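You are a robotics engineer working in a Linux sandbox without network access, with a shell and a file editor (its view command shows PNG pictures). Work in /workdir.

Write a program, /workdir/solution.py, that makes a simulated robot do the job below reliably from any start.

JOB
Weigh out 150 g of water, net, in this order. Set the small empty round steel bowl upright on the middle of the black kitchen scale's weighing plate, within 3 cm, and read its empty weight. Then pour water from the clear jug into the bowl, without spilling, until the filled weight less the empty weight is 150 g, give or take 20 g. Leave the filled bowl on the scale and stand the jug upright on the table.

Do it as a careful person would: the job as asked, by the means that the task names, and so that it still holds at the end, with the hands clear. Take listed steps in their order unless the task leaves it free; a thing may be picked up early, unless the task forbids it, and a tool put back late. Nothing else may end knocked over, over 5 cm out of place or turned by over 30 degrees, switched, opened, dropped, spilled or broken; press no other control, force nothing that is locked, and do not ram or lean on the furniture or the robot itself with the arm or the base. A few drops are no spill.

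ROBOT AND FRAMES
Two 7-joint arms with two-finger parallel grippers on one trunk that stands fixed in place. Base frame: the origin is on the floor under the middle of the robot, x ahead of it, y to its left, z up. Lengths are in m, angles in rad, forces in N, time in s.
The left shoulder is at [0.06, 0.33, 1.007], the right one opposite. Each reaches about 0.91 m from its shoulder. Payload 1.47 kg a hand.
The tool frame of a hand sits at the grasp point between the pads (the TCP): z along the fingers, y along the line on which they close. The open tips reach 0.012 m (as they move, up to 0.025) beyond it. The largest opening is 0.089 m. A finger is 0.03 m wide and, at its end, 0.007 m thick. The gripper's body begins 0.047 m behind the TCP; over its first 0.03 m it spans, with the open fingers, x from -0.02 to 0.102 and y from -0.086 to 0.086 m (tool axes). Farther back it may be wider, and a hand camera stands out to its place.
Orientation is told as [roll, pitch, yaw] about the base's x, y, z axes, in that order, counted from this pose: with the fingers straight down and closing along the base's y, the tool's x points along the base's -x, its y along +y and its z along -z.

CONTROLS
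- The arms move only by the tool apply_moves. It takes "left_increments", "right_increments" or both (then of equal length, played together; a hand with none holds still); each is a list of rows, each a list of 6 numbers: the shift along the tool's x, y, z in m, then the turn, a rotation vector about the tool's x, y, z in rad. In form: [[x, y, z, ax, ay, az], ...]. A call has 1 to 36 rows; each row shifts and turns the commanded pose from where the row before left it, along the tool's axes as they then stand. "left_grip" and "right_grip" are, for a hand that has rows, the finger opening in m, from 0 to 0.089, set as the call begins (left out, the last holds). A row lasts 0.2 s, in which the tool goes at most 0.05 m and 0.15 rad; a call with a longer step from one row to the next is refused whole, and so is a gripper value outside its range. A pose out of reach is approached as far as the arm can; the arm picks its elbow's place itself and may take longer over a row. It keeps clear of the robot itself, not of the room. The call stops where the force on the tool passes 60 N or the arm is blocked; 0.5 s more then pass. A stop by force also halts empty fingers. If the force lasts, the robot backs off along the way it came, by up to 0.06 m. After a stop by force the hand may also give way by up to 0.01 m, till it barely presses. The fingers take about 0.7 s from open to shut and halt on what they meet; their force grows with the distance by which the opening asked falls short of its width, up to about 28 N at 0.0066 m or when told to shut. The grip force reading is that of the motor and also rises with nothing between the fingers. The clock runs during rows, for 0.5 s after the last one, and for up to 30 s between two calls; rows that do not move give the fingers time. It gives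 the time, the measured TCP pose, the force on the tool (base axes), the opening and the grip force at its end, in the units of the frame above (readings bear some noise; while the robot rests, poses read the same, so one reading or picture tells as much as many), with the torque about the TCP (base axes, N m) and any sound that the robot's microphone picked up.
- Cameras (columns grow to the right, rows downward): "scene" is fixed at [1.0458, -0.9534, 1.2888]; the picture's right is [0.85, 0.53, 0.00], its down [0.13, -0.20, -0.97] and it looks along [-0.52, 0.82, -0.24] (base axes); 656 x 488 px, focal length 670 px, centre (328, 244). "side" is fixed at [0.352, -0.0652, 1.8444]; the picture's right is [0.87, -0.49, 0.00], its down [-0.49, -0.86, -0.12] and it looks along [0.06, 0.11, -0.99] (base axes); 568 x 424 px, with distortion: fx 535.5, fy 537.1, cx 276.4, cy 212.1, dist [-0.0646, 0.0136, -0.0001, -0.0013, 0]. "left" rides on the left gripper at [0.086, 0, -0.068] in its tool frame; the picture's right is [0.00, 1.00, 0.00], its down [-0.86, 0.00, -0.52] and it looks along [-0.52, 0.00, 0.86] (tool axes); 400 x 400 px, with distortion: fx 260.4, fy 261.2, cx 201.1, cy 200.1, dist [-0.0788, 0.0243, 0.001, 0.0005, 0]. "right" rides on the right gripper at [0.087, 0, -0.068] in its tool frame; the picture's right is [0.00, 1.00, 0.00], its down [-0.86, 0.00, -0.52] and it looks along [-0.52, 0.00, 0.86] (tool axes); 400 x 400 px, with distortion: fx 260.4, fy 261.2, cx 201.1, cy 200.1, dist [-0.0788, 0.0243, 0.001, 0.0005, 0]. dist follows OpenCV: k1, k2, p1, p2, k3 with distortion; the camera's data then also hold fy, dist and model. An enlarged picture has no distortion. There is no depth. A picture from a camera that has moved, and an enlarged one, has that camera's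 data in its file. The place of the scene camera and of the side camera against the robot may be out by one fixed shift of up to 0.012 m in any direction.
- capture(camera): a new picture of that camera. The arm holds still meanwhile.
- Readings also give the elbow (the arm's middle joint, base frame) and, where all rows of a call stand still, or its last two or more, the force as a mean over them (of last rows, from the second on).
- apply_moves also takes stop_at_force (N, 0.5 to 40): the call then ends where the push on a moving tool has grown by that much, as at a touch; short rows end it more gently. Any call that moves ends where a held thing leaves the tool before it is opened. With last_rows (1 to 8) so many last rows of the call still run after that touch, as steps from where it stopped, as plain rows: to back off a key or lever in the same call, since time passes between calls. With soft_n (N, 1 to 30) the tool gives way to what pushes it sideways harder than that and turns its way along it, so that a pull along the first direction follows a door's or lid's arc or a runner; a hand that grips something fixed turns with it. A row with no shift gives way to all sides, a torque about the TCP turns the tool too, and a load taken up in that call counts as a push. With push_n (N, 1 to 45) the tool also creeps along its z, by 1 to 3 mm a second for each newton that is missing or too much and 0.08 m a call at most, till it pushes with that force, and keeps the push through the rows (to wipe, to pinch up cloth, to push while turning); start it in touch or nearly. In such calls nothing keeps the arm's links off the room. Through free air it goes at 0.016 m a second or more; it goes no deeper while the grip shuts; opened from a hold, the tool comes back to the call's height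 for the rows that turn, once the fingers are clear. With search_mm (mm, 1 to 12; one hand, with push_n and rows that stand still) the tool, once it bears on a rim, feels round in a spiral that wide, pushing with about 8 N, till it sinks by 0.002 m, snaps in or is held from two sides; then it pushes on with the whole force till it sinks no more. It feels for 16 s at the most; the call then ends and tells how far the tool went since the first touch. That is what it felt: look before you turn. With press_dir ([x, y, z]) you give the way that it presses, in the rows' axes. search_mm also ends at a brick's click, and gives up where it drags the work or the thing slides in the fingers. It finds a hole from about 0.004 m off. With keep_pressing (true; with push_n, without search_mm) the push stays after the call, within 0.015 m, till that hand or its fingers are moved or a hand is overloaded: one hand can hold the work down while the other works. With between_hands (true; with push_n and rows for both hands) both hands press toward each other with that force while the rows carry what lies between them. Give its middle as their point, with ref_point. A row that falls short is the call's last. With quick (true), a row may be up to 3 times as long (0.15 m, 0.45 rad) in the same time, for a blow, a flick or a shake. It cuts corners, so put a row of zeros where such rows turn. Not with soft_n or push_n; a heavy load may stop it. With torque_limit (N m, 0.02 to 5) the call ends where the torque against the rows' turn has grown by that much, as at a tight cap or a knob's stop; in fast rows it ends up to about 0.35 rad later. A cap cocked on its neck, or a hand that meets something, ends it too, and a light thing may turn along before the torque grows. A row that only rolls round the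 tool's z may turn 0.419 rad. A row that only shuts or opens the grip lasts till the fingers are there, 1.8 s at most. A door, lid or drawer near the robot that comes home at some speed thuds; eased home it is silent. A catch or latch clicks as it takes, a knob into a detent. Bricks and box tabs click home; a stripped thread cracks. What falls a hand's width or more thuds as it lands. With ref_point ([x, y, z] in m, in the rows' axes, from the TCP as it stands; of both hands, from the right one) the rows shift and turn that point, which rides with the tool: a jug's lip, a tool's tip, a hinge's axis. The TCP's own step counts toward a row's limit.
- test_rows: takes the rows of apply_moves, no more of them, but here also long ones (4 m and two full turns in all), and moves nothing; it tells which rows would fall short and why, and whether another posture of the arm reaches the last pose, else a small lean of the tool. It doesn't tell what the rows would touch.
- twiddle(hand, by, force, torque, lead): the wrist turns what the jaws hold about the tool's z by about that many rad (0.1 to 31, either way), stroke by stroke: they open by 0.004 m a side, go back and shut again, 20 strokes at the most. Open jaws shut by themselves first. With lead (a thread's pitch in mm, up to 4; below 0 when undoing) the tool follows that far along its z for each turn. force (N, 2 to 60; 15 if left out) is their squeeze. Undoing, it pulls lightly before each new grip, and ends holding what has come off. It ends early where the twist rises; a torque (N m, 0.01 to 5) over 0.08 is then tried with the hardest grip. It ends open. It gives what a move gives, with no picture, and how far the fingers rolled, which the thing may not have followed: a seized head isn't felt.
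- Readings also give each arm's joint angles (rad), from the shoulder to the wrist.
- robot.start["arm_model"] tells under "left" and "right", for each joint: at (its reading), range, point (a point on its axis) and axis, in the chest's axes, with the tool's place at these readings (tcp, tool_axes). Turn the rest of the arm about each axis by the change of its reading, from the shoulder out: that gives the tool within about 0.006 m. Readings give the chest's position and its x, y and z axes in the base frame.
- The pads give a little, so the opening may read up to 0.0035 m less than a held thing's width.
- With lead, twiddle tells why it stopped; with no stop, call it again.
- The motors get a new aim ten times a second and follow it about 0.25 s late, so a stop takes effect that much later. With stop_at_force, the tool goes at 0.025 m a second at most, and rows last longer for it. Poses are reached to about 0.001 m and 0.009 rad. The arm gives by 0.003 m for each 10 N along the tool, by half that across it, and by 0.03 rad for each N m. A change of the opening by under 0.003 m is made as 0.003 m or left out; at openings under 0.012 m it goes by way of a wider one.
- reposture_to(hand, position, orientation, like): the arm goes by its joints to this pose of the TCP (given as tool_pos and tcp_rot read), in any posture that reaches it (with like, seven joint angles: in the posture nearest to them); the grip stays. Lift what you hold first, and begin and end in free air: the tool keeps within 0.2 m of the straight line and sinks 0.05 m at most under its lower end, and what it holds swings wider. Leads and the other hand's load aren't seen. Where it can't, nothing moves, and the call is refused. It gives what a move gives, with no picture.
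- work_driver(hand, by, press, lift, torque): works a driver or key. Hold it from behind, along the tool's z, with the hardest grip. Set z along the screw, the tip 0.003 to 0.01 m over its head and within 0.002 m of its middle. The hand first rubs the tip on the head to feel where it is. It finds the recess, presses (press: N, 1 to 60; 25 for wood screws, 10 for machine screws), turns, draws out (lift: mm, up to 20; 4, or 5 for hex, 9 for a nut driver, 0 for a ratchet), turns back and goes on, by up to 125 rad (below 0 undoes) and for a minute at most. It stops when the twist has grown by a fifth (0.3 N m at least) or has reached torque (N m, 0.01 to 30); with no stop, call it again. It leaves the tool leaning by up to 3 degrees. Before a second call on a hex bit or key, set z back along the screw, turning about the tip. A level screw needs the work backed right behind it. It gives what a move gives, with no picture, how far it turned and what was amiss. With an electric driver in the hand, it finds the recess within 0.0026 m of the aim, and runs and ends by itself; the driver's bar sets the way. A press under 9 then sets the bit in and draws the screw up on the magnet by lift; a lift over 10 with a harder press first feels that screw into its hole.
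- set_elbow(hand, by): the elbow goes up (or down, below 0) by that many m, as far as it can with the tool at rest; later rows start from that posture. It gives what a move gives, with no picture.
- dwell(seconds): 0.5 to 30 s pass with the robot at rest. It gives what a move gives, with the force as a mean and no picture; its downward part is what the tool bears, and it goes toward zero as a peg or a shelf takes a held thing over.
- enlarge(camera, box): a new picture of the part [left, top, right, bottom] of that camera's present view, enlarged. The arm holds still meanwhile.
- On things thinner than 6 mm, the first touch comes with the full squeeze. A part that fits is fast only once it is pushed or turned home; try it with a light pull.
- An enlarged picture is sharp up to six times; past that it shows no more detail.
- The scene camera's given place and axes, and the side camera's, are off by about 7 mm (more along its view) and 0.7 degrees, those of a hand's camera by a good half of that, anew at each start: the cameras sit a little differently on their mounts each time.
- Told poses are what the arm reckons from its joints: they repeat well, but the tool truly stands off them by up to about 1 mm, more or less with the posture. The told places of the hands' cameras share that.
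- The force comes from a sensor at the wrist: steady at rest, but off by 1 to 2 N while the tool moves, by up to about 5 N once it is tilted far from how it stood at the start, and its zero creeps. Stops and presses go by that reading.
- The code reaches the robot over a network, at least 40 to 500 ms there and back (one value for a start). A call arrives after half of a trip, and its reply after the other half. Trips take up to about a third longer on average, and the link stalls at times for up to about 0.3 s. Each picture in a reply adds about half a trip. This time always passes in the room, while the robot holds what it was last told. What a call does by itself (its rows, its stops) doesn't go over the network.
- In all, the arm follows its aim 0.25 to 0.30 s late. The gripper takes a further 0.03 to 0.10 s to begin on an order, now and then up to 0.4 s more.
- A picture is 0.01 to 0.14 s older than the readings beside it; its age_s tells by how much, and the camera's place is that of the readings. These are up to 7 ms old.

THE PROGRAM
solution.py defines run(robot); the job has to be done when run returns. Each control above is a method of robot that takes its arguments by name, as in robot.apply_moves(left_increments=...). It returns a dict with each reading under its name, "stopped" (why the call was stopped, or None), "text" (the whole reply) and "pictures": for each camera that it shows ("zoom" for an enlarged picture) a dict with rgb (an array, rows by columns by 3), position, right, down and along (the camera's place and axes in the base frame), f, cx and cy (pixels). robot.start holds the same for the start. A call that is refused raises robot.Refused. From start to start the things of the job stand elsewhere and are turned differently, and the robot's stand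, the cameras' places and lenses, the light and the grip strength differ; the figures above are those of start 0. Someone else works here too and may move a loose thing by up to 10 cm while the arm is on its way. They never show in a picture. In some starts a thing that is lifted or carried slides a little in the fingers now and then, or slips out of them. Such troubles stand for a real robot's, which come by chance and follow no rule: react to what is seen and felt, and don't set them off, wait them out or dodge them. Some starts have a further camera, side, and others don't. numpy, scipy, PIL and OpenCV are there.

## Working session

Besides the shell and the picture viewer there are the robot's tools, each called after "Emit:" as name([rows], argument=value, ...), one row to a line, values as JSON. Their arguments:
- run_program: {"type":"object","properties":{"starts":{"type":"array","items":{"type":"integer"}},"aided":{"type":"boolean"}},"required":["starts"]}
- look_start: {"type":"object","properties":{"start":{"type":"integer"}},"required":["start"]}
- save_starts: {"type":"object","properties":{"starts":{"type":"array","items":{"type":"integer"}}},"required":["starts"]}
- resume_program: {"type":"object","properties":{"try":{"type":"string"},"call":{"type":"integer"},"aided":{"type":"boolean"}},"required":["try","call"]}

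Start 0 reads:
clock: 0.0
left_tool_pos: [0.3605, 0.1523, 1.181]
left_tcp_rot: [0.0, -0.002, 0.0]
left_ft_force: [0.0, 0.0, 0.0]
left_ft_torque: [0.0, 0.0, 0.0]
left_finger_gap: 0.0888
left_grasp_force: 0.1
left_joint angles: [1.063, -0.398, -0.377, 1.777, -0.145, 1.735, -2.452]
left_elbow: [0.0439, 0.399, 1.296]
right_tool_pos: [0.3408, -0.1931, 1.1722]
right_tcp_rot: [0.0, 0.0, 0.0]
right_ft_force: [0.0, 0.0, 0.0]
right_ft_torque: [0.0, 0.0, 0.0]
right_finger_gap: 0.0888
right_grasp_force: 0.0
right_joint angles: [1.134, -0.56, -0.426, 1.897, -0.225, 1.759, -2.417]
right_elbow: [0.0309, -0.4437, 1.2809]
chest position: [-0.0, 0.0001, 1.0071]
chest axes: [[1.0, -0.0003, 0.0], [0.0003, 1.0, 0.0], [0.0, 0.0, 1.0]]
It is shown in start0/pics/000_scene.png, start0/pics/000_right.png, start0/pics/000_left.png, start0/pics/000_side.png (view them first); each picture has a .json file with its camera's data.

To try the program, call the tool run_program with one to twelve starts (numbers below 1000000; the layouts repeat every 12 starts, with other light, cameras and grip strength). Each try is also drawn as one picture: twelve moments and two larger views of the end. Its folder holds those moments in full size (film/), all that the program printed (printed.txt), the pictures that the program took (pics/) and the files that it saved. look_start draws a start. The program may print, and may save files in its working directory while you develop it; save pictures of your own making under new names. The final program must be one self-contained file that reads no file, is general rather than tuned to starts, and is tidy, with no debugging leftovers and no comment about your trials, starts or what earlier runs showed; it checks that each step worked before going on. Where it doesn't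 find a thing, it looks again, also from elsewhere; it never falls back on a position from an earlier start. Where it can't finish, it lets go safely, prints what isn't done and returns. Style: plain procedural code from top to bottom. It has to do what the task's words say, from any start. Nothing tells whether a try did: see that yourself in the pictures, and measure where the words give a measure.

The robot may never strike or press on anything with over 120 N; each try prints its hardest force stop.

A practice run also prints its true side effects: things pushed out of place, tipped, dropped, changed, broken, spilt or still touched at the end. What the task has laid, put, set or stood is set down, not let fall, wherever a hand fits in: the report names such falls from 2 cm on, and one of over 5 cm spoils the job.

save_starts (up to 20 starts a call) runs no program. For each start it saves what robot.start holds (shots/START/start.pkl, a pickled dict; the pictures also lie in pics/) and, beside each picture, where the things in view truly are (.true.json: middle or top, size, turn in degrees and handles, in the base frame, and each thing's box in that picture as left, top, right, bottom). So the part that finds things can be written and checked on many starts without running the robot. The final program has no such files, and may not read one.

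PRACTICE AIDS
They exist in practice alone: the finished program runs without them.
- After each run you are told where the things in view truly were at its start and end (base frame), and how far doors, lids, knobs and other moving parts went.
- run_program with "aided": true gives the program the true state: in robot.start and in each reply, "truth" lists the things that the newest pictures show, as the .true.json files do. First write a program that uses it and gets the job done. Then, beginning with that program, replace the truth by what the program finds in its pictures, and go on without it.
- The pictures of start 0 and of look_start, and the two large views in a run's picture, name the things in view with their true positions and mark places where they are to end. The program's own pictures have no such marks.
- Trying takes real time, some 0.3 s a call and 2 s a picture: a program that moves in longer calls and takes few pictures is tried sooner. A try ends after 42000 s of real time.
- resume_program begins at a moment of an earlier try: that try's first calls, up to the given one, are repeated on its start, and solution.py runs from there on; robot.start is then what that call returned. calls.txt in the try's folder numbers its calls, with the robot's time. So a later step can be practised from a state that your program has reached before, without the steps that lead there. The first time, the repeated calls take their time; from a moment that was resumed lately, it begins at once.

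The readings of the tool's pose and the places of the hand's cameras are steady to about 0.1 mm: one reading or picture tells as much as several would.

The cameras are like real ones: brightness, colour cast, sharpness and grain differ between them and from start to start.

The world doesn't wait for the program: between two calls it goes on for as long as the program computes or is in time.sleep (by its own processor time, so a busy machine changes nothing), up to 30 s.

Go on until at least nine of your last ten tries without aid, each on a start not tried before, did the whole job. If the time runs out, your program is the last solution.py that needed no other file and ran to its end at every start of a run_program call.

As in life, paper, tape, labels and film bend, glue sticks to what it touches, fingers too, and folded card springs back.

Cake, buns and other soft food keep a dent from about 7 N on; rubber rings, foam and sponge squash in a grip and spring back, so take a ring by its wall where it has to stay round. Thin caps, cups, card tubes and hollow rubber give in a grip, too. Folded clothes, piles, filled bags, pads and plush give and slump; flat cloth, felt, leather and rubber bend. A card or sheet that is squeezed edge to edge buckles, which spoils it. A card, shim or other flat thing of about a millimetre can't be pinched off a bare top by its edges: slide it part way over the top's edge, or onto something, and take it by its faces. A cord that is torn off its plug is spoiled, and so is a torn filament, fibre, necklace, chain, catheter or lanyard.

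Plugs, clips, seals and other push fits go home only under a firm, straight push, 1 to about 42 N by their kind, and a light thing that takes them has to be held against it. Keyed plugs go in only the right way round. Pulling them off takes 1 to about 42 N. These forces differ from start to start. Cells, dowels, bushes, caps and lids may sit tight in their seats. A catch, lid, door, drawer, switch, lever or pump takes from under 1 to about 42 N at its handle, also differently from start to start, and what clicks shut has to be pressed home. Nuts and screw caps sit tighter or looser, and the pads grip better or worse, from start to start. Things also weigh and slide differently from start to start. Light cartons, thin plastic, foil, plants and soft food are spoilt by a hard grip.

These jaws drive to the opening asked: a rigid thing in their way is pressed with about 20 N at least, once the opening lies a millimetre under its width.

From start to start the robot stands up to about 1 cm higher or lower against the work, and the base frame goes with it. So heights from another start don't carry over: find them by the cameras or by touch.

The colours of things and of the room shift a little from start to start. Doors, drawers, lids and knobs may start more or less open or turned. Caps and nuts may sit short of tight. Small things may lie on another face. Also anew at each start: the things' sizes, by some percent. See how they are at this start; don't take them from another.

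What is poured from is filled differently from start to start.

```bash
cd /workdir; ls -laR . | head -50; cat start0/pics/*.json; nproc; python3 -c "import numpy, scipy, cv2; print(numpy.__version__, scipy.__version__, cv2.__version__)"
```

```text
.:
total 16
drwxr-xr-x  4 agent agent 4096 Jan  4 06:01 .
drwxr-xr-x 22 root  root  4096 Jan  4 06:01 ..
drwxr-xr-x  2 agent agent 4096 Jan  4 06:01 pics
drwxr-xr-x  3 agent agent 4096 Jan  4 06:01 start0

./pics:
total 8
drwxr-xr-x 2 agent agent 4096 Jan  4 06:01 .
drwxr-xr-x 4 agent agent 4096 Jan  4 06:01 ..

./start0:
total 12
drwxr-xr-x 3 agent agent 4096 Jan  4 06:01 .
drwxr-xr-x 4 agent agent 4096 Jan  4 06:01 ..
drwxr-xr-x 2 agent agent 4096 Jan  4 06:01 pics

./start0/pics:
total 1144
drwxr-xr-x 2 agent agent   4096 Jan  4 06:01 .
drwxr-xr-x 3 agent agent   4096 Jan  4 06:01 ..
-rw-r--r-- 1 agent agent    272 Jan  1  1970 000_left.json
-rw-r--r-- 1 agent agent 192490 Jan  1  1970 000_left.png
-rw-r--r-- 1 agent agent    272 Jan  1  1970 000_right.json
-rw-r--r-- 1 agent agent 240026 Jan  1  1970 000_right.png
-rw-r--r-- 1 agent agent    197 Jan  1  1970 000_scene.json
-rw-r--r-- 1 agent agent 392325 Jan  1  1970 000_scene.png
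-rw-r--r-- 1 agent agent    276 Jan  1  1970 000_side.json
-rw-r--r-- 1 agent agent 319119 Jan  1  1970 000_side.png
{"position": [0.2734, 0.1532, 1.2506], "right": [-0.0006, 1.0, 0.0003], "down": [0.8555, 0.0003, 0.5178], "along": [0.5178, 0.0006, -0.8555], "f": 260.4, "cx": 201.1, "cy": 200.1, "fy": 261.2, "dist": [-0.0788, 0.0243, 0.001, 0.0005, 0], "model": "radial", "age_s": 0.088}{"position": [0.254, -0.1928, 1.239], "right": [-0.0015, 1.0, -0.0001], "down": [0.8561, 0.0015, 0.5169], "along": [0.5169, 0.0007, -0.8561], "f": 260.4, "cx": 201.1, "cy": 200.1, "fy": 261.2, "dist": [-0.0788, 0.0243, 0.001, 0.0005, 0], "model": "radial", "age_s": 0.081}{"position": [1.0458, -0.9534, 1.2888], "right": [0.8466, 0.5322, 0.0], "down": [0.1276, -0.203, -0.9708], "along": [-0.5167, 0.8219, -0.2398], "f": 670.4, "cx": 328.0, "cy": 244.0, "age_s": 0.073}{"position": [0.352, -0.0652, 1.8444], "right": [0.8711, -0.4912, 0.0], "down": [-0.4875, -0.8645, -0.1221], "along": [0.06, 0.1063, -0.9925], "f": 535.5, "cx": 276.4, "cy": 212.1, "fy": 537.1, "dist": [-0.0646, 0.0136, -0.0001, -0.0013, 0], "model": "radial", "age_s": 0.094}2
2.3.5 1.16.1 4.12.0
```

View /workdir/start0/pics/000_scene.png

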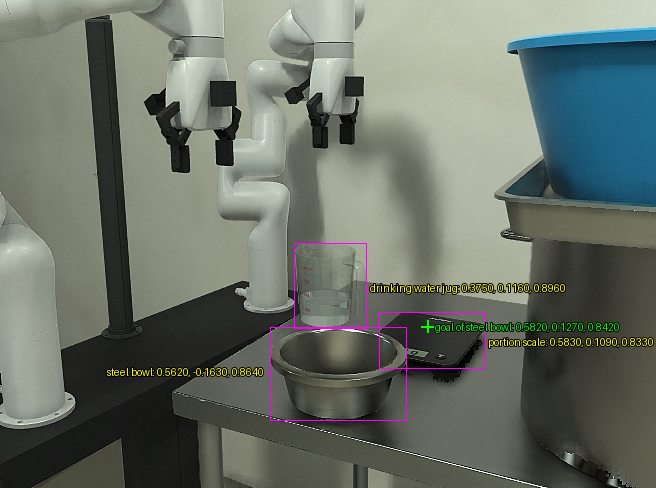

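View /workdir/start0/pics/000_side.png

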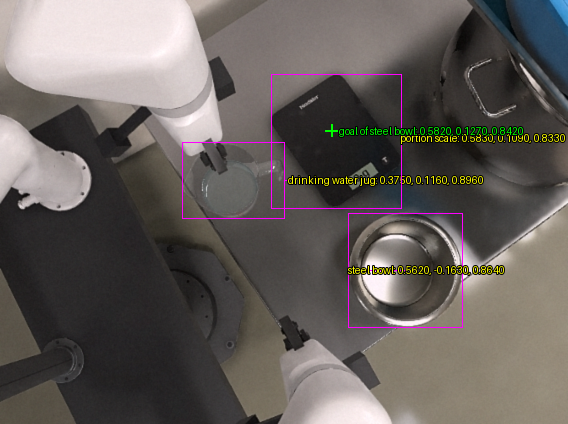

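View /workdir/start0/pics/000_left.png

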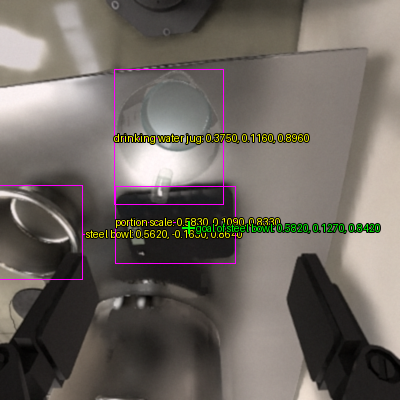

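View /workdir/start0/pics/000_right.png

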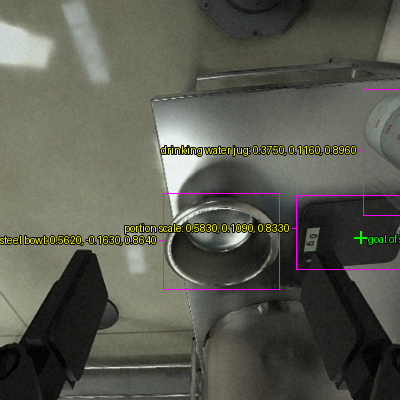

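Emit:
save_starts(starts=[0,1,2,3,4,5,6,7,8,9,10,11,12,13,14,15,16,17,18,19])

```text
shots/0: start.pkl, pics/000_scene.true.json, pics/000_right.true.json, pics/000_left.true.json, pics/000_side.true.json
shots/1: start.pkl, pics/000_scene.true.json, pics/000_right.true.json, pics/000_left.true.json, pics/000_side.true.json
shots/2: start.pkl, pics/000_scene.true.json, pics/000_right.true.json, pics/000_left.true.json, pics/000_side.true.json
shots/3: start.pkl, pics/000_scene.true.json, pics/000_right.true.json, pics/000_left.true.json, pics/000_side.true.json
shots/4: start.pkl, pics/000_scene.true.json, pics/000_right.true.json, pics/000_left.true.json, pics/000_side.true.json
shots/5: start.pkl, pics/000_scene.true.json, pics/000_right.true.json, pics/000_left.true.json, pics/000_side.true.json
shots/6: start.pkl, pics/000_scene.true.json, pics/000_right.true.json, pics/000_left.true.json, pics/000_side.true.json
shots/7: start.pkl, pics/000_scene.true.json, pics/000_right.true.json, pics/000_left.true.json, pics/000_side.true.json
shots/8: start.pkl, pics/000_scene.true.json, pics/000_right.true.json, pics/000_left.true.json, pics/000_side.true.json
shots/9: start.pkl, pics/000_scene.true.json, pics/000_right.true.json, pics/000_left.true.json, pics/000_side.true.json
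shots/10: start.pkl, pics/000_scene.true.json, pics/000_right.true.json, pics/000_left.true.json, pics/000_side.true.json
shots/11: start.pkl, pics/000_scene.true.json, pics/000_right.true.json, pics/000_left.true.json, pics/000_side.true.json
shots/12: start.pkl, pics/000_scene.true.json, pics/000_right.true.json, pics/000_left.true.json, pics/000_side.true.json
shots/13: start.pkl, pics/000_scene.true.json, pics/000_right.true.json, pics/000_left.true.json, pics/000_side.true.json
shots/14: start.pkl, pics/000_scene.true.json, pics/000_right.true.json, pics/000_left.true.json, pics/000_side.true.json
shots/15: start.pkl, pics/000_scene.true.json, pics/000_right.true.json, pics/000_left.true.json, pics/000_side.true.json
shots/16: start.pkl, pics/000_scene.true.json, pics/000_right.true.json, pics/000_left.true.json, pics/000_side.true.json
shots/17: start.pkl, pics/000_scene.true.json, pics/000_right.true.json, pics/000_left.true.json, pics/000_side.true.json
shots/18: start.pkl, pics/000_scene.true.json, pics/000_right.true.json, pics/000_left.true.json, pics/000_side.true.json
shots/19: start.pkl, pics/000_scene.true.json, pics/000_right.true.json, pics/000_left.true.json, pics/000_side.true.json
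```

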